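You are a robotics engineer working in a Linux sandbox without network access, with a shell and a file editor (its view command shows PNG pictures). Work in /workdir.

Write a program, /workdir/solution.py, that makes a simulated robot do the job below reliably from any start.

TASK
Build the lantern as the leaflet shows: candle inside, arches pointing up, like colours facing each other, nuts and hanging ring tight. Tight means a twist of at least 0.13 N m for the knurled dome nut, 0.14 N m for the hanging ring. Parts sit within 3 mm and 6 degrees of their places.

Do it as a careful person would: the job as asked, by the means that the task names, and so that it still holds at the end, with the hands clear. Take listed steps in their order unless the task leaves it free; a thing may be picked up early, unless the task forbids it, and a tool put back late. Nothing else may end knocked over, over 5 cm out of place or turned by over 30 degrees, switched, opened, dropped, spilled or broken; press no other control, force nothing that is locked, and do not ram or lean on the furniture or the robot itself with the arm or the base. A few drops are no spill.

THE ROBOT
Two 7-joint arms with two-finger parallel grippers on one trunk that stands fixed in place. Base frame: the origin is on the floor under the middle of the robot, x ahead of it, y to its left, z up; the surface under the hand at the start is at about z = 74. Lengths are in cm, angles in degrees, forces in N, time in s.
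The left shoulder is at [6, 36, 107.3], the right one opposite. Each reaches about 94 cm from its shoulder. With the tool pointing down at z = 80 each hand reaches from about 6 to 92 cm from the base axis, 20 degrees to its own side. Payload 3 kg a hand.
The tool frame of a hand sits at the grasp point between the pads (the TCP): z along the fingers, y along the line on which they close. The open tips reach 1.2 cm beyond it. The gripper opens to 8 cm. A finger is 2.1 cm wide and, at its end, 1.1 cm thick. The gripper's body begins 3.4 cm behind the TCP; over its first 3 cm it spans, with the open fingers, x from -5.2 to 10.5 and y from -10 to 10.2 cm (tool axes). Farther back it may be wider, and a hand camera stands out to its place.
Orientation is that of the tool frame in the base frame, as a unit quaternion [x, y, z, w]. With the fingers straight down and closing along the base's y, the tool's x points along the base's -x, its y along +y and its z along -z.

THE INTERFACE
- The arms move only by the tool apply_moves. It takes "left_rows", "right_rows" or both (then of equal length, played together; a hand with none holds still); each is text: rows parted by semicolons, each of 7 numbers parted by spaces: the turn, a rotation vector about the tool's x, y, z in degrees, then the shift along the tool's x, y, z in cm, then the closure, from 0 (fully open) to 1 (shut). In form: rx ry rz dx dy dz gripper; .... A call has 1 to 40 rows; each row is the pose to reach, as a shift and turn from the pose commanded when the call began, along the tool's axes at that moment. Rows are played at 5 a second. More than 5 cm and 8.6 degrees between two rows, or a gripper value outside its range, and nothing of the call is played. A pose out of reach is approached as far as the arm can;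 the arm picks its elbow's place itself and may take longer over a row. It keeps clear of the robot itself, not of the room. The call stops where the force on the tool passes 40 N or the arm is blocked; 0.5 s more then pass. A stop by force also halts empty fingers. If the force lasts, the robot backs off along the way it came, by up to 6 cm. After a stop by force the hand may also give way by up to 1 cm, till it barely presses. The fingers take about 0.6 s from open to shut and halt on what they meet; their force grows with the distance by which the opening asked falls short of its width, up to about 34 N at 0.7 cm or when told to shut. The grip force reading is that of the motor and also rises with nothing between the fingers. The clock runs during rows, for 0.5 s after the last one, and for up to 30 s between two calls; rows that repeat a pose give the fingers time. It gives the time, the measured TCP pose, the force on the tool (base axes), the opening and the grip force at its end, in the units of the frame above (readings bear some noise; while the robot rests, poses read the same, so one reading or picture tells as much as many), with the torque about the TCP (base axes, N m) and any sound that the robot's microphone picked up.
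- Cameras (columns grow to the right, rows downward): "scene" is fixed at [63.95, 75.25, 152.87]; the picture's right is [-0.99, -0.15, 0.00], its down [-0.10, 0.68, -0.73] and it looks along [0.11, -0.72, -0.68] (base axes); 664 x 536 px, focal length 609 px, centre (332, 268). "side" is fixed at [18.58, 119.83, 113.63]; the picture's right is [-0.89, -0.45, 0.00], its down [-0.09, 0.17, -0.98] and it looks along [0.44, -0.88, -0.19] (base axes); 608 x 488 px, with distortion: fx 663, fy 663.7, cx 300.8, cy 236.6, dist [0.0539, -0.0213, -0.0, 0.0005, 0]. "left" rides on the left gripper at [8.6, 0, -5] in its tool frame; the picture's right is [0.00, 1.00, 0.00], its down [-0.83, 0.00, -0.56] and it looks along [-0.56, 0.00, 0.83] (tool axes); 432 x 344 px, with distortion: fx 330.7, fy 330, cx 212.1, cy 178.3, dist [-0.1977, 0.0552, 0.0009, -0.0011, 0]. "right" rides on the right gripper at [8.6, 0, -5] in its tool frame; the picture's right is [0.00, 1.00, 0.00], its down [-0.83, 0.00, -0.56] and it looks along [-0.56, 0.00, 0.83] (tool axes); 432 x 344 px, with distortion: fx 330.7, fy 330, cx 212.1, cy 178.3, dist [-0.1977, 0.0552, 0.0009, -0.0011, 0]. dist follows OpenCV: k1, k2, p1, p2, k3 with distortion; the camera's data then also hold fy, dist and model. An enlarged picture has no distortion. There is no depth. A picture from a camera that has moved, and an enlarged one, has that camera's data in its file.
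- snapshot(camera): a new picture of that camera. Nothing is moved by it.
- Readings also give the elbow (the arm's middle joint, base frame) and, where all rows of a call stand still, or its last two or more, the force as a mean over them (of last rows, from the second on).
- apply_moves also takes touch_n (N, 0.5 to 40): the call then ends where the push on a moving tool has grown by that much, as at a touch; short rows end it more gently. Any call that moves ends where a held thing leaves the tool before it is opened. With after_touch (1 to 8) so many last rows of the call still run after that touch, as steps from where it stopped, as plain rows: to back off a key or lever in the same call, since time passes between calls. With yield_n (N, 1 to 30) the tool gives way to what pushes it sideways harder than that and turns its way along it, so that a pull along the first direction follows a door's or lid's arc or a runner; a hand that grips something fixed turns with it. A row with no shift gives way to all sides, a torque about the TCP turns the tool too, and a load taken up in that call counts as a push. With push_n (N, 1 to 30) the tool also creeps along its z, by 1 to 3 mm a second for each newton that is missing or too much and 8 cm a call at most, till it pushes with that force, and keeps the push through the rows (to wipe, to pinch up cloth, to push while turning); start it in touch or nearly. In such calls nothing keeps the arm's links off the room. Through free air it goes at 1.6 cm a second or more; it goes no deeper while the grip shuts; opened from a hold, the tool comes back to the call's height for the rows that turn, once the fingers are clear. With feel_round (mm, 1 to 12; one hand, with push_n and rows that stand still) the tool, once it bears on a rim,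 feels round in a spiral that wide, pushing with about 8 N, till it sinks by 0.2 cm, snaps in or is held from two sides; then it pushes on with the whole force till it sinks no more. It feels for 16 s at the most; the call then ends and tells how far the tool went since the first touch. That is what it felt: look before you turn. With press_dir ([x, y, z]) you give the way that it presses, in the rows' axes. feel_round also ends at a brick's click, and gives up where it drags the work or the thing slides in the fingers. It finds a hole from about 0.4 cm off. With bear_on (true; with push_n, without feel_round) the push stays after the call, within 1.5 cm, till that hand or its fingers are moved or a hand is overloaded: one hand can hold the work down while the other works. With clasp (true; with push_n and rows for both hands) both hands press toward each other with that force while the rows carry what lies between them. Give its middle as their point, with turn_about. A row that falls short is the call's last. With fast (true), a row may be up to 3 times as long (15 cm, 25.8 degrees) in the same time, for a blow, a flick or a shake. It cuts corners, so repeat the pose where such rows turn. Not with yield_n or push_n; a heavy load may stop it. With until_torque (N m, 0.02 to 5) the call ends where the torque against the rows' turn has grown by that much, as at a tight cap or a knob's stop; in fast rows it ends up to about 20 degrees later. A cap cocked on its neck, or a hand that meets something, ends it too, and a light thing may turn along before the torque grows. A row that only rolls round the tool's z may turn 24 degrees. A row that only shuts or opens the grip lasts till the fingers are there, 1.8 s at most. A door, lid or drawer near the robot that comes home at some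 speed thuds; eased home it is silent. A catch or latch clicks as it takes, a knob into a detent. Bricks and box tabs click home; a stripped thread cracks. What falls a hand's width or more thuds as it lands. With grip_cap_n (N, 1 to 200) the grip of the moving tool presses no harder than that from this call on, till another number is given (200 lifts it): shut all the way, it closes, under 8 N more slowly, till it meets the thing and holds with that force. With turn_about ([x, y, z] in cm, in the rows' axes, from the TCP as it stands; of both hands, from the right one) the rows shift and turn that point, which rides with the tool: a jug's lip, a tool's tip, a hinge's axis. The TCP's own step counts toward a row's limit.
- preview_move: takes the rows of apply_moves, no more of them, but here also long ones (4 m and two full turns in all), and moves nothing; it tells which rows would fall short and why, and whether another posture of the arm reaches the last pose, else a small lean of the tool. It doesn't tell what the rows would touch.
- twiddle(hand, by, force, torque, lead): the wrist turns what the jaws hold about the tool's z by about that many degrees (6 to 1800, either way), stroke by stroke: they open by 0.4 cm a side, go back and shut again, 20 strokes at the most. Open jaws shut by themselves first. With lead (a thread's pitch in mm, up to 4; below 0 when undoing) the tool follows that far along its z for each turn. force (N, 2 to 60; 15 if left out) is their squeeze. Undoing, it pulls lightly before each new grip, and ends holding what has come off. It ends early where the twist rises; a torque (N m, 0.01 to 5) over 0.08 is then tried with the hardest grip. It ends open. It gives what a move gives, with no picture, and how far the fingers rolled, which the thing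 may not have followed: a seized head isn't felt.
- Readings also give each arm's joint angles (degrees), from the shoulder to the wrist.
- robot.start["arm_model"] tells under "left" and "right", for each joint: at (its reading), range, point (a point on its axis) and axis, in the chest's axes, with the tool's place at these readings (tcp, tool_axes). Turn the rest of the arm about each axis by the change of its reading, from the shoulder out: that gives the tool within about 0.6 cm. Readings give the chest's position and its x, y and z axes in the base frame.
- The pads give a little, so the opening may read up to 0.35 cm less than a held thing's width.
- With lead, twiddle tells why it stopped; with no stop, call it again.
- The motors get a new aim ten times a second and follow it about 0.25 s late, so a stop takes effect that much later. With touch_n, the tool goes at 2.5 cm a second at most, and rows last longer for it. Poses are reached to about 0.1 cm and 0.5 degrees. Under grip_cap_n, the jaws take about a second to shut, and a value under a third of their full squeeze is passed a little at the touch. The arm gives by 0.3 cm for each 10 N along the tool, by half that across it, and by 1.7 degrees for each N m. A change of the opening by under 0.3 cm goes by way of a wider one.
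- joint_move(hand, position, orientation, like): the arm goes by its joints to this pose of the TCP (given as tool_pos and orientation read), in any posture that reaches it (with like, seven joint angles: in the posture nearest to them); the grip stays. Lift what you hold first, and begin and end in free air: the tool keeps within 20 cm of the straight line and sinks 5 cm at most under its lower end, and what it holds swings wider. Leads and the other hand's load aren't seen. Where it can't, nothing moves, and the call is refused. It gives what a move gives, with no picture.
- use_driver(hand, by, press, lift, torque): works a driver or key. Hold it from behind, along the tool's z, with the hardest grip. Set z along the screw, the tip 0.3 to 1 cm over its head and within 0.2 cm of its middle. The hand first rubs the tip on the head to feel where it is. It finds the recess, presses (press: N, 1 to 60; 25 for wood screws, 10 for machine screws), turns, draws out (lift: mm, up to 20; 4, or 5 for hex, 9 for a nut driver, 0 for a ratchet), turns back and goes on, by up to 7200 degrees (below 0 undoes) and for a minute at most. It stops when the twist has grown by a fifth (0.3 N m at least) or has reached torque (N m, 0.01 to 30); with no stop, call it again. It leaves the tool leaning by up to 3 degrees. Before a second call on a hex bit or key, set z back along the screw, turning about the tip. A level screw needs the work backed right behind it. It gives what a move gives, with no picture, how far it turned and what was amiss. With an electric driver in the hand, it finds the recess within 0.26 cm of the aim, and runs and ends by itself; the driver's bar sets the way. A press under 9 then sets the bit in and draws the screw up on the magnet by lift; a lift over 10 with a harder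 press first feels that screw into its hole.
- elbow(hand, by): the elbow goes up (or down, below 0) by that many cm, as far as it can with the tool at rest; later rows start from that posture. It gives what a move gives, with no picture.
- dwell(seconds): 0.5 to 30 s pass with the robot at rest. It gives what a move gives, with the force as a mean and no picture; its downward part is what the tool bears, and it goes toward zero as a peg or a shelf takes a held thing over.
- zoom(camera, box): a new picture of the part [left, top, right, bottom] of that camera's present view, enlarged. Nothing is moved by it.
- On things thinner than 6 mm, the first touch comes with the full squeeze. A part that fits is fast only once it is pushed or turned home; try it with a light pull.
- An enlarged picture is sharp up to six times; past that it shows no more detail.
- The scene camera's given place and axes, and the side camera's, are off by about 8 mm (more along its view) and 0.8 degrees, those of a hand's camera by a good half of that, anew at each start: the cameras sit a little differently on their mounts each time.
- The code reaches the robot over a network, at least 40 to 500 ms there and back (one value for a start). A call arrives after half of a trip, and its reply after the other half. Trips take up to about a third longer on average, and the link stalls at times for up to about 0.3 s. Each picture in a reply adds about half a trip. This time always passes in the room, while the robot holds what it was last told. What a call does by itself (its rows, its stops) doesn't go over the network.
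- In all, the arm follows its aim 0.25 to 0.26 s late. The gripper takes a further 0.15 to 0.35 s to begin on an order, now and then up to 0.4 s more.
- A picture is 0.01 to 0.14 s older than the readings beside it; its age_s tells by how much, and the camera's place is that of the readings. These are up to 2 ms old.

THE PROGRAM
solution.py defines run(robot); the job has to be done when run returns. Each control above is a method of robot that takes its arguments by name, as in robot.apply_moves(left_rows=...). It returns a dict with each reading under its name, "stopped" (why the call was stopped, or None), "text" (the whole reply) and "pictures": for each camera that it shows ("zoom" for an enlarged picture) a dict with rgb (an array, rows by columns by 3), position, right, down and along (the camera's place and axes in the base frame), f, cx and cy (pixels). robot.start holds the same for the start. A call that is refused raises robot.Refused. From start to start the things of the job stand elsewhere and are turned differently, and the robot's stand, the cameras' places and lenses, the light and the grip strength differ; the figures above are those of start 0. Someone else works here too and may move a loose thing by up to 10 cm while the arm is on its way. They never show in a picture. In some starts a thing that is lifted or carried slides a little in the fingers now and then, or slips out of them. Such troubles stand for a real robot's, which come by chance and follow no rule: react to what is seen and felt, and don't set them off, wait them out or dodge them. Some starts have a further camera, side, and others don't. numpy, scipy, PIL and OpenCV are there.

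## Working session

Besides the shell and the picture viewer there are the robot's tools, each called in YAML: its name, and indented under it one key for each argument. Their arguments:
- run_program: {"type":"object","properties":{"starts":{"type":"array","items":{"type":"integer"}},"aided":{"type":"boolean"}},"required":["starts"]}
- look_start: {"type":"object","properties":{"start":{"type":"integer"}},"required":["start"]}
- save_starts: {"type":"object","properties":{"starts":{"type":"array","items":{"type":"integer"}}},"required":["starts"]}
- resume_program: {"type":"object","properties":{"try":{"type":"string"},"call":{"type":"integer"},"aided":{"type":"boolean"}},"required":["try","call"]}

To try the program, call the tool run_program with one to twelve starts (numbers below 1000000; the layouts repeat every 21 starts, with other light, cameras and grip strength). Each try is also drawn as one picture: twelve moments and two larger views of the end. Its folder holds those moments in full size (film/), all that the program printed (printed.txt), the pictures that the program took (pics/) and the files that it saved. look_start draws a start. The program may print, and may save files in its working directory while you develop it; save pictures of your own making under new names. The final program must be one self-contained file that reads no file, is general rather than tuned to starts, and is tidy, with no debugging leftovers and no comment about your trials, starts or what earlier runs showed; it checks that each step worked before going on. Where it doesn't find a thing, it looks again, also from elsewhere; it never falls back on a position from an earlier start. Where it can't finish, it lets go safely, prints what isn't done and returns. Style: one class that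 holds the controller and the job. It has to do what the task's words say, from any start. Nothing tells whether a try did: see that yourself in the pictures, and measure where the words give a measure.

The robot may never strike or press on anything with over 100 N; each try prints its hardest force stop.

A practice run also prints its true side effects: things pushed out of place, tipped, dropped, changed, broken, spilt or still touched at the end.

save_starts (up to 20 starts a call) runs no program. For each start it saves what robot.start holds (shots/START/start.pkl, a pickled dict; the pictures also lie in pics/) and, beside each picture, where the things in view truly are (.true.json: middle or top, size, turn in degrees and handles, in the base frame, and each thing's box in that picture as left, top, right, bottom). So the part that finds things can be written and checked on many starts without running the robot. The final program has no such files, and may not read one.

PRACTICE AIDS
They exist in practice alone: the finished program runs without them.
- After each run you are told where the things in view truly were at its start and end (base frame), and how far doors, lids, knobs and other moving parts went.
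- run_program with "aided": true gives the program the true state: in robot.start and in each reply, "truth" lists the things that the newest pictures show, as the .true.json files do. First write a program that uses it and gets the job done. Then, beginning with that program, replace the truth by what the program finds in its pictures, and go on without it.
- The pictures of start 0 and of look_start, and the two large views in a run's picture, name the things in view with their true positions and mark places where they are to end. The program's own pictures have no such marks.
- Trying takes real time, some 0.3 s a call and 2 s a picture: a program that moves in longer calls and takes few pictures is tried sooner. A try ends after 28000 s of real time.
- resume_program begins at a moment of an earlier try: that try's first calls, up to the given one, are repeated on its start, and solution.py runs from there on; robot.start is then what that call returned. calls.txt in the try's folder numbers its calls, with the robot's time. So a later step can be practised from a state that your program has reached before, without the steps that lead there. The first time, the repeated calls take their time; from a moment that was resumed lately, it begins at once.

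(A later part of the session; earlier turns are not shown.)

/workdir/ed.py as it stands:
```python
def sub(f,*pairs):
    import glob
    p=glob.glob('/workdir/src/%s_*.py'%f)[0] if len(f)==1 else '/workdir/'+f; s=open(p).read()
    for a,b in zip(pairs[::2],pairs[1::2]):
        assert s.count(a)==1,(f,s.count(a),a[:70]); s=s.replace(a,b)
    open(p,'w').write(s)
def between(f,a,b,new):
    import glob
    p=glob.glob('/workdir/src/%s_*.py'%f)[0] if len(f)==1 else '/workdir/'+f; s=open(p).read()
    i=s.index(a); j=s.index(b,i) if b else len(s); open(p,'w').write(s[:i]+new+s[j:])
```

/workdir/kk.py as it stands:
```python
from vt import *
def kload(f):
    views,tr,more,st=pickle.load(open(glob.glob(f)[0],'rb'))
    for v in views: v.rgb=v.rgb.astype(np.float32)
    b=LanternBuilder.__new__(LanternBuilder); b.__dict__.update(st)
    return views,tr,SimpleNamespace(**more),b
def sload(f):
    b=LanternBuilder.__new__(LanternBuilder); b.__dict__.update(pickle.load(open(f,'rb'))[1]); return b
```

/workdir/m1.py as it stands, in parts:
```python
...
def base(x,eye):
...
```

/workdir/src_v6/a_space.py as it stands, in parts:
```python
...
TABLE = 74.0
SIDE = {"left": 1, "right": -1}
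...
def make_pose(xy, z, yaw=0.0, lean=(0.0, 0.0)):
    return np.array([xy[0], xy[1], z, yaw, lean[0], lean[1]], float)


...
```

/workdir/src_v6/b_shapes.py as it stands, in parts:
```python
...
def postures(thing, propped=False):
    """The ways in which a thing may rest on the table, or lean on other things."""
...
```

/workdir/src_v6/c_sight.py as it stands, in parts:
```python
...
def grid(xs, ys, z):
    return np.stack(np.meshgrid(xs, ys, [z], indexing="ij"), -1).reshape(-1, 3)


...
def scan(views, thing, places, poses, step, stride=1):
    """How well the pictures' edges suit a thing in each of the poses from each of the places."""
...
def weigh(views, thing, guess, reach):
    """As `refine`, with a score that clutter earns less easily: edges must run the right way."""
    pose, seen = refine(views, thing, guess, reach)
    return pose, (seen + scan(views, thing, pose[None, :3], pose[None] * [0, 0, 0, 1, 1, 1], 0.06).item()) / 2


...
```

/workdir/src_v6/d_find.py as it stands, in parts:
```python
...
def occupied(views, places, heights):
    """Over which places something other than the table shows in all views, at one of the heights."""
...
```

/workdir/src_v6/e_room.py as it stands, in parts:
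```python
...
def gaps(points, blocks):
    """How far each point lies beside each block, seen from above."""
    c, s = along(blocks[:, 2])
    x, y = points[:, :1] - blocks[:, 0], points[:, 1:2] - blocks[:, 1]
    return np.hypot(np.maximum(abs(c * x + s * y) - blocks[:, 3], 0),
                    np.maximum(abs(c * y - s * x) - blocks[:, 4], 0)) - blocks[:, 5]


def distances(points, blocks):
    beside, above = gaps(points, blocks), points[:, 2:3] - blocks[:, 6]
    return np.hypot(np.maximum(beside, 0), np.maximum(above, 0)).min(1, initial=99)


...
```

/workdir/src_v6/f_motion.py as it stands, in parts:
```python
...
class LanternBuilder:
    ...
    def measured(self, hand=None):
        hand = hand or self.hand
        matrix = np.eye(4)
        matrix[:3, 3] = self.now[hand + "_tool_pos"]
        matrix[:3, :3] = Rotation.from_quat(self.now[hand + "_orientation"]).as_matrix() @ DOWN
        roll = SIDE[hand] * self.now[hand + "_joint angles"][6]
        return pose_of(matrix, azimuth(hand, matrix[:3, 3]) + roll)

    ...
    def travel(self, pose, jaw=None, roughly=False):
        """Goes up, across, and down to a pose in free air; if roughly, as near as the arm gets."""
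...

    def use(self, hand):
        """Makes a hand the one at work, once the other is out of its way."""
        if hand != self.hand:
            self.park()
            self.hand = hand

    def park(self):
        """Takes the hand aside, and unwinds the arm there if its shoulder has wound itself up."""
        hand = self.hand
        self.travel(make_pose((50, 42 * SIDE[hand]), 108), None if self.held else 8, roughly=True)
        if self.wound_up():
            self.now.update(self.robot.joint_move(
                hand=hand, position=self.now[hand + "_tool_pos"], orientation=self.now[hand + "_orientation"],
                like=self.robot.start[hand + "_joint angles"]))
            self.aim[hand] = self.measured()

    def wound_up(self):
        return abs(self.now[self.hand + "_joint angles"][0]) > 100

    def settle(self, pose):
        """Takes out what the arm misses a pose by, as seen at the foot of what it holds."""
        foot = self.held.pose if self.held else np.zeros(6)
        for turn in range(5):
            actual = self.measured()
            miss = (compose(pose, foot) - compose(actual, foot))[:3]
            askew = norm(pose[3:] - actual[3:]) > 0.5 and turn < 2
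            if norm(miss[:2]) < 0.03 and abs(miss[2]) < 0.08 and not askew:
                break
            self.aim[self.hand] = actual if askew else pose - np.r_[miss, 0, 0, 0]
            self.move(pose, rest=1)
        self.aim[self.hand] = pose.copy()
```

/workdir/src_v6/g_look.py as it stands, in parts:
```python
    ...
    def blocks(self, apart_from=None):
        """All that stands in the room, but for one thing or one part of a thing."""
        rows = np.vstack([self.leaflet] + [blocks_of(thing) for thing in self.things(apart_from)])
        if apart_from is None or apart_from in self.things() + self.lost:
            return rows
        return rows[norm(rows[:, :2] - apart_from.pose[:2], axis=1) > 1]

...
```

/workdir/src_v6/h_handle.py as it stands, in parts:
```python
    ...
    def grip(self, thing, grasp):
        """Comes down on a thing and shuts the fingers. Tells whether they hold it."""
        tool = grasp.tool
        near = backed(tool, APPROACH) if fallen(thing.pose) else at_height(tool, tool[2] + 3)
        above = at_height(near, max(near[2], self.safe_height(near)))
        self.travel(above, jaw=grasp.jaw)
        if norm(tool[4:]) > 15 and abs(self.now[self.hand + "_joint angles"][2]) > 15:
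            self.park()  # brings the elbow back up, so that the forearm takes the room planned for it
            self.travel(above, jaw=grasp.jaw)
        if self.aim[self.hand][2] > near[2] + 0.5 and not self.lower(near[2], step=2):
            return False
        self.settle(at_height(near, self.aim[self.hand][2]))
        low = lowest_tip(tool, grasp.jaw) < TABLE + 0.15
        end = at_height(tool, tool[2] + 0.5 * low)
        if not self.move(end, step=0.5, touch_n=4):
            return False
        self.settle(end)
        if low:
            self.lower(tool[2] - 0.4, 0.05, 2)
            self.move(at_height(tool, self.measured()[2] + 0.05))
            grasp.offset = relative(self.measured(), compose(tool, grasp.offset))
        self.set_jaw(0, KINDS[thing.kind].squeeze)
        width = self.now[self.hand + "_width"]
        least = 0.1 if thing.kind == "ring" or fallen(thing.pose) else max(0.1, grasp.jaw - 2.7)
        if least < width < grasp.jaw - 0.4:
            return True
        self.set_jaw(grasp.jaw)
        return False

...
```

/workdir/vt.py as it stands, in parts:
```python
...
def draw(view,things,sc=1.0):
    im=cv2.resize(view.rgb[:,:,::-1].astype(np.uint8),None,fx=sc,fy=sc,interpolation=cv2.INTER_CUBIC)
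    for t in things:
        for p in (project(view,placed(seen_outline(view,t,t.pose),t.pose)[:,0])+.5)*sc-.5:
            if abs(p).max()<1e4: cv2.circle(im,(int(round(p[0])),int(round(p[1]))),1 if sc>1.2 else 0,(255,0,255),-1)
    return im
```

```bash
cd /workdir; sed -n '/CHAOS/,$p' runs/033_start7/log.txt | cut -c1-330 | head -70; ls runs/033_start7/o0[34]*
```

```text
 311  573      CHAOS drop pillar [ 73.37  -4.36  89.01 -31.87  -0.49  -0.19]
 311  573      !! travel the pillar was dropped for a test
 311  573   hunt r pillar
 317  586    ~ recognised pillar [ 76.25  -7.84  74.92 386.01  45.91 -62.41] seen 0.66 true d=[-0.21 -0.18] z=74.0 dyaw=11 tilt=79 {'name': 'grooved pillar', 'centre': [73.0, -3.9, 76.0], 'size': [1.8, 1.8, 10.5], 'yaw': 37.0, 'tilt': 79, 'foot_top_z': [74.0, 78.0]}
 317  586  fit_pillar r
 321  622       located pillar [ 76.24  -7.94  74.8  388.8   45.7  -63.3 ] true d=[-0.23 -0.13] z=74.0 dyaw=8 tilt=79
 321  622      grip r pillar view
 334  648       . r [74.53 -5.63 75.86] F [1.3, -0.8, 0.9] T -0.01 w 3.37 {'touch_n': 2} stopped in row 16 (right hand): the force on the tool changed by as much as was asked; the commanded pose now lies on the row's line, as far along as 
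 336  651       gripped True [ 74.47  -5.6   75.91 -52.42 -19.42  37.52] w 1.8 26.2 offset [  2.84  -0.04   1.14 450.13 120.3   -0.07]
 337  653      hand_over r
 339  657       ~ held pillar [  2.67  -0.03   1.2  450.29 119.48   0.16] moved [ 0.14  0.    0.12 -0.82  0.09] seen 0.71 true d=[ 0.07 -0.09] z=100.9 dyaw=-0 tilt=29
 340  661        joints left [146.5, -39.7, -98.4, 98.3, -20.7, 54.9, -42.7] [60.65, -3.88, 114.38]
 341  664       joints left [153.4, -42.8, -104.6, 98.9, -24.2, 49.4, -40.7] [60.82, -6.79, 109.24]
 342  666       joints left [153.5, -42.9, -104.7, 98.7, -24.3, 49.4, -40.7] [60.92, -6.75, 109.23]
 346  675       ~ held pillar [ 0.05  0.   -9.1  90.   -0.75 -0.04] moved [ 0.05  0.   -0.1  -0.75 -0.04] seen 0.71 true d=[0.   0.11] z=100.9 dyaw=0 tilt=29
 347  678       joints left [158.7, -43.4, -117.8, 94.3, -41.3, 68.0, -39.0] [65.35, 5.47, 98.32]
 349  682       joints left [161.0, -42.9, -112.8, 99.8, -43.0, 67.6, 61.0] [58.7, -1.21, 98.38]
 350  682     ~ base [65.61 -1.09 73.99 67.74] moved [0.19 0.08 0.36] seen 0.80 true d=[-0.01 -0.01] z=74.0 dyaw=0 tilt=0
 350  682     ~ pillar [60.16 -3.4  75.59 68.36] moved [-0.    0.01  0.61] seen 0.96 true d=[-0.06  0.  ] z=75.6 dyaw=-0 tilt=0
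 350  682     ~ pillar [63.32  4.4  75.6  67.84] moved [-0.01  0.    0.11] seen 0.93 true d=[-0.02  0.  ] z=75.6 dyaw=0 tilt=0
 350  682     ~ pillar [67.89 -6.55 75.6  67.79] moved [-0.02 -0.01 -0.04] seen 0.68 true d=[-0.09 -0.05] z=75.6 dyaw=0 tilt=0
 351  687      joints left [163.6, -77.0, -89.8, 73.8, -77.5, 93.3, -41.8] [69.79, 1.11, 98.1]
 351  687      . l [69.79  1.11 98.1 ] F [-0.5, -0.2, 0.1] T -0.01 w 1.77 {} left hand out of reach, approached as far as the arm can: row 13 (row 13: joint 1 at its end (1 is at the shoulder); short by 0.4 cm and 5.0 degrees)
 351  687      !! travel the hand was stopped on its way
 352  691    joints left [84.2, -76.0, -63.5, 130.5, -61.9, 99.9, 40.1] [50.03, 42.11, 108.23]
 352  691    show_held l
 353  695      joints left [139.7, -61.4, -85.2, 99.2, -61.1, 89.8, 59.7] [62.05, 10.14, 106.18]
 356  704   ~ shown pillar [ 0.05  0.   -9.1  90.   -0.75 -0.04] seen 0.63 true d=[-0.05  0.03] z=97.1 dyaw=0 tilt=1
 356  704  fit_pillar l
 357  710       joints left [154.8, -64.9, -94.0, 97.5, -65.5, 83.3, 69.5] [58.96, -1.01, 98.38]
 359  714       joints left [151.0, -73.0, -89.6, 90.8, -72.9, 90.2, -28.0] [65.61, 5.56, 98.36]
 360  714     ~ base [65.59 -1.09 73.99 67.8 ] moved [-0.02 -0.    0.06] seen 0.80 true d=[ 0.01 -0.01] z=74.0 dyaw=0 tilt=0
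 360  714     ~ pillar [60.13 -3.4  75.6  67.76] moved [-0.01  0.01 -0.66] seen 0.96 true d=[-0.03 -0.  ] z=75.6 dyaw=0 tilt=0
 360  714     ~ pillar [63.3   4.39 75.59 67.64] moved [ 0.   -0.01 -0.27] seen 0.96 true d=[0.   0.01] z=75.6 dyaw=0 tilt=0
 360  714     ~ pillar [67.82 -6.52 75.63 68.04] moved [-0.05  0.03  0.19] seen 0.62 true d=[-0.02 -0.08] z=75.6 dyaw=-0 tilt=0
 361  716      joints left [163.7, -76.2, -91.1, 72.4, -76.1, 92.7, -53.7] [70.55, 1.76, 98.05]
 361  716      . l [70.55  1.76 98.05] F [-0.1, -0.4, -0.1] T -0.02 w 1.77 {} left hand out of reach, approached as far as the arm can: row 3 (row 3: joint 1 at its end (1 is at the shoulder); short by 0.8 cm and 2.0 degrees)
 361  716      !! travel the hand was stopped on its way
 362  721    joints left [81.8, -71.7, -64.4, 131.1, -59.5, 96.0, 38.5] [50.03, 42.14, 108.05]
 362  721    show_held l
 363  724      joints left [139.3, -57.0, -88.0, 99.8, -57.3, 86.4, 58.4] [62.04, 10.18, 106.04]
 366  733   ~ shown pillar [ 0.05  0.   -9.1  90.   -0.75 -0.04] seen 0.62 true d=[-0.06  0.01] z=97.0 dyaw=0 tilt=1
 366  733  fit_pillar l
 367  739       joints left [154.8, -61.1, -96.7, 97.9, -62.0, 80.4, 68.5] [59.03, -0.79, 98.42]
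 369  742       joints left [150.8, -70.1, -91.9, 91.2, -70.3, 87.9, -28.7] [65.63, 5.65, 98.37]
 370  742     ~ base [65.61 -1.1  74.   67.78] moved [ 0.01 -0.   -0.02] seen 0.75 true d=[-0.01 -0.  ] z=74.0 dyaw=0 tilt=0
 370  742     ~ pillar [60.13 -3.4  75.58 67.91] moved [-0.01 -0.    0.17] seen 0.94 true d=[-0.03 -0.  ] z=75.6 dyaw=0 tilt=0
 370  742     ~ pillar [63.3   4.39 75.6  67.55] moved [-0.01  0.01 -0.06] seen 0.92 true d=[-0.    0.01] z=75.6 dyaw=0 tilt=0
 370  742     ~ pillar [67.86 -6.54 75.6  67.21] moved [ 0.03 -0.02 -0.8 ] seen 0.65 true d=[-0.06 -0.06] z=75.6 dyaw=1 tilt=0
 371  746      joints left [163.6, -76.0, -91.4, 72.3, -75.8, 92.5, -54.2] [70.62, 1.95, 98.07]
 371  746      . l [70.62  1.95 98.07] F [0.3, -0.7, -0.2] T -0.01 w 1.77 {} left hand out of reach, approached as far as the arm can: row 3 (row 3: joint 1 at its end (1 is at the shoulder); short by 0.6 cm and 2.0 degrees)
 371  746      !! travel the hand was stopped on its way
 372  750    joints left [81.7, -71.4, -64.4, 131.1, -59.3, 95.9, 38.6] [49.96, 42.07, 108.05]
 372  750    show_held l
 373  754      joints left [139.9, -56.7, -88.4, 99.2, -56.9, 86.6, 58.4] [62.08, 9.92, 106.13]
 376  763   ~ shown pillar [ 0.05  0.   -9.1  90.   -0.75 -0.04] seen 0.60 true d=[-0.09 -0.04] z=97.1 dyaw=0 tilt=1
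 376  763  fit_pillar l
 377  769       joints left [155.5, -60.2, -97.5, 97.5, -61.0, 80.0, 68.2] [59.0, -1.02, 98.45]
 379  773       joints left [151.3, -69.7, -92.4, 90.6, -69.4, 87.7, -29.1] [65.62, 5.45, 98.4]
 380  773     ~ base [65.61 -1.1  73.98 67.83] moved [ 0.01 -0.01  0.06] seen 0.81 true d=[-0.01  0.  ] z=74.0 dyaw=0 tilt=0
 380  773     ~ pillar [60.14 -3.41 75.58 67.86] moved [-0.01  0.   -0.11] seen 0.94 true d=[-0.04  0.01] z=75.6 dyaw=0 tilt=0
 380  773     ~ pillar [63.3   4.38 75.58 67.83] moved [0.   0.   0.22] seen 0.96 true d=[-0.    0.02] z=75.6 dyaw=0 tilt=0
 380  773     ~ pillar [67.88 -6.56 75.59 67.57] moved [ 0.01 -0.01  0.3 ] seen 0.67 true d=[-0.08 -0.04] z=75.6 dyaw=0 tilt=0
 381  776      joints left [163.7, -72.8, -95.4, 72.8, -71.1, 89.8, -54.2] [70.4, 1.82, 97.91]
 381  776      . l [70.4   1.82 97.91] F [-0.4, 0.2, -0.5] T 0.0 w 1.77 {} left hand out of reach, approached as far as the arm can: row 3 (row 3: joint 1 at its end (1 is at the shoulder); short by 0.7 cm and 2.0 degrees)
 381  776      !! travel the hand was stopped on its way
 382  780    joints left [79.9, -67.6, -64.6, 131.5, -57.1, 92.3, 37.0] [50.14, 41.85, 108.17]
 382  780    show_held l
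 383  784      joints left [139.9, -53.2, -90.7, 99.4, -54.0, 84.0, 56.9] [62.22, 9.94, 106.15]
 386  793   ~ shown pillar [ 0.05  0.   -9.1  90.   -0.75 -0.04] seen 0.63 true d=[-0.04 -0.03] z=97.1 dyaw=0 tilt=1
runs/033_start7/o0317_huntpillar.jpg
runs/033_start7/o0321_locpillar.jpg
runs/033_start7/o0339_heldpillar.jpg
runs/033_start7/o0346_heldpillar.jpg
runs/033_start7/o0356_shown.jpg
runs/033_start7/o0366_shown.jpg
runs/033_start7/o0376_shown.jpg
runs/033_start7/o0386_shown.jpg
runs/033_start7/o0390_pillar.jpg
runs/033_start7/o0396_shown.jpg
runs/033_start7/o0406_shown.jpg
runs/033_start7/o0416_shown.jpg
```

```bash
cd /workdir; for s in 4 6 8; do echo "== $s"; grep -n "!!\|CHAOS\|recognised\|shown\|feel_way\|blocked\|hand_over\|located.*tilt=[1-9]\|slide \|joints" runs/033_start$s/log.txt | cut -c1-170; done
```

```text
== 4
85: 246  529      !! rise the ring slipped out of the fingers
87: 254  546    ~ recognised ring [ 82.43  12.39  75.05 232.06 -76.16  63.29] seen 0.79  None
98: 274  606       !! hover the ring slipped out of the fingers
100: 283  625    ~ recognised ring [ 66.84   6.88  75.07 362.33   3.24 -99.89] seen 0.78  None
124: 348  773     hand_over l
167: 439  952      CHAOS drop pillar [ 68.77 -10.9   88.84  98.86   0.07  -0.26]
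168: 439  952      !! travel the pillar was dropped for a test
170: 445  963    ~ recognised pillar [ 59.6  -25.82  75.15 188.97  -3.08  96.54] seen 0.45 true d=[21.33  3.53] z=75.4 dyaw=-22 tilt=0 {'name': 'grooved pillar', 'centre'
171: 452 1009    ~ recognised pillar [ 61.81  -1.66  76.27 182.21 -11.71  90.73] seen 0.28 true d=[ 5.92 -3.83] z=74.0 dyaw=8 tilt=0 {'name': 'grooved pillar', 'centre': 
172: 453 1044     joints left [-111.7, 35.2, 115.9, 131.7, -34.0, 68.8, 6.7] [52.73, 39.31, 107.34]
173: 454 1045     joints left [-120.9, 38.3, 121.6, 135.1, -33.9, 70.8, 19.7] [49.87, 41.98, 108.0]
174: 461 1064    ~ recognised pillar [ 59.69 -26.38  74.57 187.85  -2.68  96.01] seen 0.46 true d=[21.27  4.1 ] z=75.4 dyaw=-21 tilt=0 {'name': 'grooved pillar', 'centre'
175: 468 1111    ~ recognised pillar [ 68.37 -10.65  74.    98.82   0.     0.  ] seen 0.64 true d=[ 0.03 -0.05] z=74.0 dyaw=1 tilt=0 {'name': 'grooved pillar', 'centre': 
277: 641 1426      CHAOS drop panel [  69.76    7.66   88.88 -105.85    0.45    0.09]
278: 641 1426      !! travel the panel was dropped for a test
280: 647 1439    ~ recognised panel [ 69.7    7.29  74.17 428.83  84.1  -32.37] seen 0.80 true d=[0.05 0.04] z=74.0 dyaw=0 tilt=90 {'name': 'green glazed panel', 'centre'
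283: 647 1439      slide l panel
285: 658 1488        located panel [ 64.25  12.62  74.11 420.06  78.09 -45.1 ] true d=[ 0.06 -0.02] z=74.0 dyaw=-0 tilt=90
286: 662 1496       located panel [ 64.26  12.61  74.14 420.69  77.9  -44.3 ] true d=[0.06 0.02] z=74.0 dyaw=-1 tilt=90
290: 679 1525      hand_over r
== 6
89: 263  536     !! pick the nut was not gripped
91: 269  549    ~ recognised nut [ 58.28 -20.83  74.02  90.     0.     0.  ] seen 0.76 true d=[0.02 0.03] z=74.0 dyaw=-166 tilt=0 {'name': 'knurled dome nut', 'centre': [
99: 288  596      !! rise the nut slipped out of the fingers
101: 296  614    ~ recognised nut [61.11 16.97 74.02 90.    0.    0.  ] seen 0.58 true d=[-0.11  0.33] z=73.6 dyaw=-131 tilt=88 {'name': 'knurled dome nut', 'centre': [61
147: 387  785      CHAOS drop pillar [ 75.11 -12.52  89.2  -86.03   0.09   0.01]
148: 387  785      !! travel the pillar was dropped for a test
150: 393  797    ~ recognised pillar [ 75.75 -14.47  73.98  94.21   0.     0.  ] seen 0.72 true d=[0.05 0.07] z=74.0 dyaw=-0 tilt=0 {'name': 'grooved pillar', 'centre': [
161: 425  876    feel_way_in r
202: 487 1000      CHAOS drop panel [ 67.19   7.08  88.89 -68.65  -0.     0.1 ]
203: 487 1000      !! travel the panel was dropped for a test
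205: 493 1013    ~ recognised panel [ 66.46  10.52  76.46 515.31  26.82 -85.85] seen 0.78 true d=[-0.01  0.12] z=74.0 dyaw=42 tilt=90 {'name': 'red glazed panel', 'centre
208: 493 1013      slide l panel
209: 501 1068        located panel [ 66.43  10.4   74.09 373.67  20.85 -86.93] true d=[-0.02  0.04] z=74.0 dyaw=-1 tilt=90
211: 505 1078        located panel [ 66.38  10.42  74.11 373.45  20.66 -87.17] true d=[0.02 0.02] z=74.0 dyaw=-0 tilt=90
219: 527 1129       located panel [65.21 30.05 74.23 89.32 90.14 -0.83] true d=[-0.01  0.  ] z=74.0 dyaw=-0 tilt=90
223: 541 1155      hand_over l
291: 657 1367       !! rise the panel slipped out of the fingers
293: 664 1380    ~ recognised panel [81.83 30.62 74.81 -9.12  0.    0.  ] seen 0.49 true d=[-0.03 -0.02] z=74.8 dyaw=0 tilt=4 {'name': 'green glazed panel', 'centre': [81
294: 671 1428    ~ recognised panel [81.84 30.68 74.67 -8.88  0.    0.  ] seen 0.55 true d=[-0.04 -0.08] z=74.8 dyaw=-0 tilt=4 {'name': 'green glazed panel', 'centre': [8
301: 679 1473       located panel [81.85 30.7  74.54 -8.82  0.    0.  ] true d=[-0.05 -0.1 ] z=74.8 dyaw=-0 tilt=4
== 8
69: 154  331        joints right [74.2, 31.6, -53.3, 118.4, 35.2, 46.9, -60.2] [59.58, -13.09, 89.78]
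73: 156  335       joints right [70.9, 33.8, -48.7, 113.5, 42.4, 44.5, -62.6] [61.98, -8.94, 89.91]
75: 165  351      joints right [70.9, 33.5, -48.5, 113.6, 42.0, 44.4, -62.3] [61.91, -8.89, 89.97]
99: 215  470        joints right [95.6, 33.1, -68.2, 128.0, 43.5, 47.6, 3.6] [52.95, -10.87, 89.89]
100: 217  473        joints right [75.5, 24.0, -53.9, 127.1, 29.1, 42.3, -73.2] [56.51, -15.88, 89.81]
104: 219  478       joints right [74.9, 28.0, -50.8, 121.1, 31.5, 44.8, -70.7] [57.66, -11.44, 89.77]
106: 232  498      joints right [75.8, 27.6, -51.8, 120.8, 31.0, 45.7, -70.2] [57.62, -11.25, 90.43]
113: 238  518        joints right [71.7, 32.9, -51.7, 100.2, 29.2, 61.3, -53.8] [63.45, -5.68, 98.23]
124: 261  557      CHAOS drop pillar [  65.34   -6.19   88.75 -103.81    0.08    0.02]
125: 261  557      !! travel the pillar was dropped for a test
127: 264  565      joints right [71.5, 18.1, -56.7, 114.3, 18.2, 57.1, -65.8] [61.65, -17.41, 100.79]
128: 266  570      joints right [94.5, 36.2, -68.7, 104.4, 37.0, 65.9, 51.4] [56.2, 1.02, 100.67]
129: 267  570    ~ recognised pillar [ 60.93 -17.11  75.12 103.91  81.55  38.62] seen 0.67 true d=[ 0.12 -0.15] z=74.0 dyaw=11 tilt=90 {'name': 'grooved pillar', 'centre'
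131: 270  591         joints right [86.9, 15.7, -67.4, 140.1, 24.9, 36.2, -25.6] [51.89, -21.5, 89.68]
132: 271  591       located pillar [ 51.51 -21.75  74.96 294.63 -81.56 -38.55] true d=[0.05 0.01] z=74.0 dyaw=0 tilt=90
134: 272  594        joints right [81.0, 20.5, -61.7, 134.6, 28.3, 39.0, -27.2] [54.27, -20.37, 89.61]
137: 286  618       joints right [81.8, 19.0, -62.6, 134.9, 25.5, 39.0, -25.3] [54.22, -20.5, 90.25]
138: 286  618      hand_over r
139: 287  625        joints right [123.6, -47.9, -106.5, 121.6, 64.3, 50.0, -133.5] [60.94, -9.96, 104.05]
141: 292  635       joints right [123.4, -47.9, -106.4, 121.7, 64.2, 49.9, -133.7] [60.92, -10.01, 104.03]
142: 293  637       joints right [111.0, -44.8, -109.5, 122.3, 56.3, 63.0, -130.3] [60.85, -21.95, 103.75]
143: 294  643        joints right [95.1, 50.7, -116.3, 133.6, 45.1, 79.0, -43.7] [49.97, -41.86, 107.96]
155: 318  690        joints right [93.7, 62.6, -83.9, 97.1, 63.3, 81.1, 0.0] [59.72, 0.42, 98.31]
156: 320  694        joints right [78.9, 53.5, -72.7, 91.7, 52.8, 75.0, -92.0] [66.35, -6.16, 98.43]
166: 336  725      joints right [79.7, 59.2, -71.3, 77.4, 55.5, 81.3, -58.8] [64.14, 5.81, 99.01]
168: 338  726     joints right [79.9, 59.1, -71.4, 77.8, 55.5, 81.2, -58.9] [64.06, 5.74, 99.0]
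169: 339  728     joints right [79.8, 59.6, -70.7, 78.2, 55.7, 80.2, -59.1] [64.09, 5.74, 97.96]
170: 340  729     joints right [80.3, 59.5, -70.7, 79.1, 55.8, 79.7, -59.3] [63.9, 5.66, 97.7]
171: 341  730     joints right [80.1, 59.5, -70.6, 78.8, 55.7, 79.9, -59.2] [64.01, 5.7, 97.77]
172: 342  731     joints right [80.3, 59.4, -70.7, 79.1, 55.7, 79.8, -59.3] [63.92, 5.65, 97.77]
173: 343  732     joints right [80.3, 59.4, -70.7, 79.1, 55.7, 79.8, -59.3] [63.91, 5.65, 97.76]
174: 344  733     joints right [80.3, 59.4, -70.7, 79.1, 55.7, 79.8, -59.3] [63.91, 5.65, 97.82]
176: 345  737    joints right [80.4, 59.9, -69.8, 80.0, 56.0, 78.4, -59.6] [63.83, 5.66, 96.49]
177: 346  743    joints right [79.2, 66.8, -64.0, 82.4, 61.8, 69.8, -61.8] [63.78, 5.71, 86.04]
178: 347  746    joints right [78.9, 67.1, -63.5, 82.1, 61.8, 69.4, -61.7] [63.83, 5.73, 85.46]
180: 348  747     joints right [78.8, 67.2, -63.5, 82.1, 61.8, 69.5, -61.7] [63.83, 5.73, 85.45]
181: 349  748      joints right [79.6, 63.3, -65.3, 82.5, 58.6, 72.0, -60.9] [63.79, 5.59, 89.82]
183: 350  750        joints right [84.7, 53.5, -76.2, 97.2, 54.1, 74.8, -71.7] [63.82, -6.05, 98.33]
196: 366  782      joints right [73.3, 56.4, -70.5, 83.0, 53.4, 78.0, -69.5] [68.82, -4.81, 98.63]
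198: 368  783     joints right [73.4, 56.2, -70.6, 83.3, 53.3, 77.9, -69.6] [68.74, -4.9, 98.7]
199: 369  785     joints right [73.7, 57.8, -71.2, 83.7, 55.1, 77.8, -69.9] [68.77, -4.93, 97.66]
200: 370  786     joints right [73.8, 57.6, -71.3, 84.0, 55.0, 77.7, -70.1] [68.76, -5.13, 97.69]
202: 371  789    joints right [73.6, 58.1, -70.2, 84.8, 55.4, 76.3, -70.4] [68.73, -5.19, 96.3]
203: 372  795    joints right [71.6, 65.0, -63.9, 86.6, 61.4, 68.2, -72.7] [68.77, -5.22, 85.96]
204: 373  798    joints right [71.6, 65.2, -63.3, 87.0, 61.7, 67.2, -72.9] [68.71, -5.19, 85.36]
206: 374  800     joints right [71.3, 65.4, -63.3, 86.5, 61.3, 67.8, -72.6] [68.73, -5.22, 85.34]
207: 375  801      joints right [72.1, 61.6, -65.2, 86.4, 58.0, 70.5, -71.5] [68.79, -5.19, 89.61]
209: 376  802        joints right [84.0, 52.9, -75.2, 96.7, 53.1, 74.7, -71.6] [63.84, -5.94, 98.18]
226: 402  854        joints right [83.7, 51.6, -74.1, 97.1, 52.2, 73.2, -71.4] [63.99, -5.9, 98.2]
235: 406  865      joints right [92.2, 54.8, -115.5, 133.4, 48.2, 82.0, -46.3] [49.85, -42.06, 107.76]
269: 459  960      CHAOS drop panel [ 69.01   6.86  89.12 -20.28   0.09  -0.01]
270: 459  960      !! travel the panel was dropped for a test
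272: 460  963      joints left [72.5, 28.6, -45.1, 98.1, 22.4, 62.6, 60.5] [60.15, -0.63, 100.75]
273: 465  972    ~ recognised panel [ 68.43   5.82  75.66 339.34   1.36   3.38] seen 0.55 true d=[-0.   -0.01] z=75.6 dyaw=1 tilt=4 {'name': 'red glazed panel', 'centre':
275: 469 1009       located panel [ 68.44   5.78  75.7  339.4    1.14   3.23] true d=[-0.04  0.01] z=75.6 dyaw=1 tilt=4
278: 485 1033       joints left [72.2, 26.8, -46.1, 104.1, 22.3, 58.8, -3.3] [60.07, 2.92, 98.67]
288: 501 1065        joints left [72.9, 27.8, -46.9, 103.9, 23.2, 58.7, -4.0] [60.16, 2.76, 98.3]
307: 537 1128        joints left [73.7, 28.2, -47.7, 103.8, 23.9, 58.9, -3.8] [60.13, 2.59, 98.33]
325: 570 1186        joints left [73.8, 28.4, -48.0, 103.6, 24.0, 59.1, -4.5] [60.23, 2.62, 98.41]
```

```bash
cd /workdir; python3 - <<'E'
import cv2,numpy as np,glob
ims=[]
for n in range(21):
    f=sorted(glob.glob('shots/%d/pics/*side.png'%n)) or sorted(glob.glob('shots/%d/pics/*scene.png'%n))
    ims.append(cv2.resize(cv2.imread(f[0]),(280,225),interpolation=cv2.INTER_AREA))
cv2.imwrite('v/a.png',np.vstack([np.hstack(ims[i*7:i*7+7]) for i in range(3)]))
E
```

```text
(no output)
```

View /workdir/v/a.png

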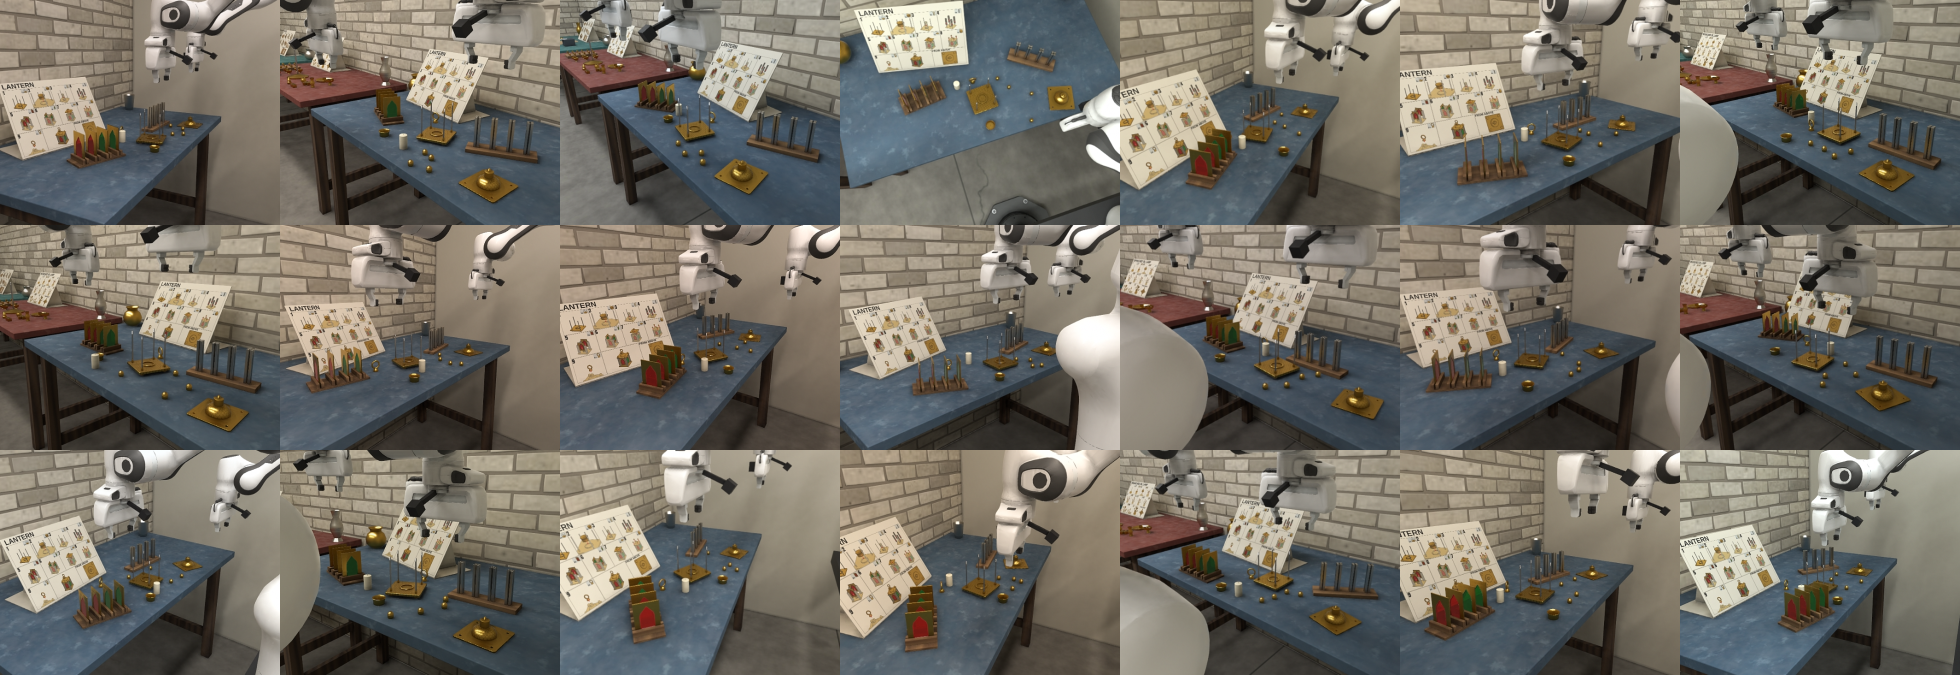

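```bash
cd /workdir; export OMP_NUM_THREADS=1; cat > e38.py <<'E'
from ed import *
between('f','    def use(self','    def settle(','''    def use(self, hand):
        """Makes a hand the one at work, once the other is out of its way or it is itself unwound."""
        if hand != self.hand or self.swivel() > 50:
            self.park()
            self.hand = hand

    def park(self):
        """Takes the hand aside, and there brings the elbow back up if it has swung out."""
        hand = self.hand
        self.travel(make_pose((66, 50 * SIDE[hand]), 106), None if self.held else 8, roughly=True)
        if self.swivel() > 20:
            self.now.update(self.robot.joint_move(
                hand=hand, position=self.now[hand + "_tool_pos"], orientation=self.now[hand + "_orientation"],
                like=self.robot.start[hand + "_joint angles"]))
            self.aim[hand] = self.measured()

    def swivel(self):
        return abs(self.now[self.hand + "_joint angles"][2])

''')
sub('h','abs(self.now[self.hand + "_joint angles"][2]) > 15:','self.swivel() > 20:','  # brings the elbow back up, so that the forearm takes the room planned for it','  # so that the forearm takes the room that was planned for it')
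sub('i','''        if self.wound_up():
            self.park()
''','''        self.use(self.hand)
''')
E
python3 e38.py; cat > t39.py <<'E'
from kk import *
import vt
views,tr,m,b=kload('runs/033_start4/k0445_huntpillar.pkl'); t=m.thing
true=np.array([ 68.37,-10.65,74,98.82,0,0]); print(weigh(views,t,true,.3),m.point,b.base.pose)
t.pose=true; cv2.imwrite('v/a.png',np.hstack([draw(v,[t]) for v in views]))
span=np.arange(-20,20.5,.5); places=grid(m.point[0]+span,m.point[1]+span,TABLE); blocks=b.blocks(t)
near=norm(places-true[:3],axis=1)<.6
print(occupied(views, places, (0.3, 1, 2.5, 4, 5.5))[near],distances(places[near]+[0,0,.6],blocks), gaps(places[near],blocks[blocks[:, 3:5].min(1) > 3]).min(1))
places=places[occupied(views, places, (0.3, 1, 2.5, 4, 5.5))&(distances(places+[0,0,.6],blocks)>.5)]
P=postures(t); sc=scan(views,t,places,P,.5); near=norm(places-true[:3],axis=1)<.6
for k in range(8): print(P[k][3:],sc[k].max(),places[sc[k].argmax()],sc[k][near].max())
print(np.sort(sc.max(1))[::-1][:20])
E
python3 t39.py
```

```text
(array([ 68.34, -10.67,  73.98,  99.52,   0.  ,   0.  ]), np.float64(0.5953943230272309)) [ 68.77 -10.88  76.  ] [66.93 -3.49 74.   16.05  0.    0.  ]
[ True  True  True  True] [1.71 1.23 1.84 1.36] [1.71 1.23 1.84 1.36]
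[90.  0.  0.] 0.21164961 [ 68.27 -10.88  74.  ] 0.21164961
[105.   0.   0.] 0.19117354 [ 68.27 -10.88  74.  ] 0.19117354
[120.   0.   0.] 0.16895658 [ 85.27 -30.88  74.  ] 0.13757043
[135.   0.   0.] 0.15497857 [ 68.77 -10.88  74.  ] 0.15497857
[150.   0.   0.] 0.15509304 [ 68.77 -10.88  74.  ] 0.15509304
[165.   0.   0.] 0.16706684 [53.27  3.12 74.  ] 0.16162449
[90. 90.  0.] 0.2644106 [48.77 -2.38 74.  ] 0.18942201
[97.5  89.23 11.75] 0.21590973 [68.27 -9.88 74.  ] 0.16919006
[0.26 0.26 0.26 0.25 0.24 0.24 0.24 0.24 0.23 0.23 0.22 0.22 0.22 0.22 0.22 0.22 0.22 0.21 0.21 0.21]
```

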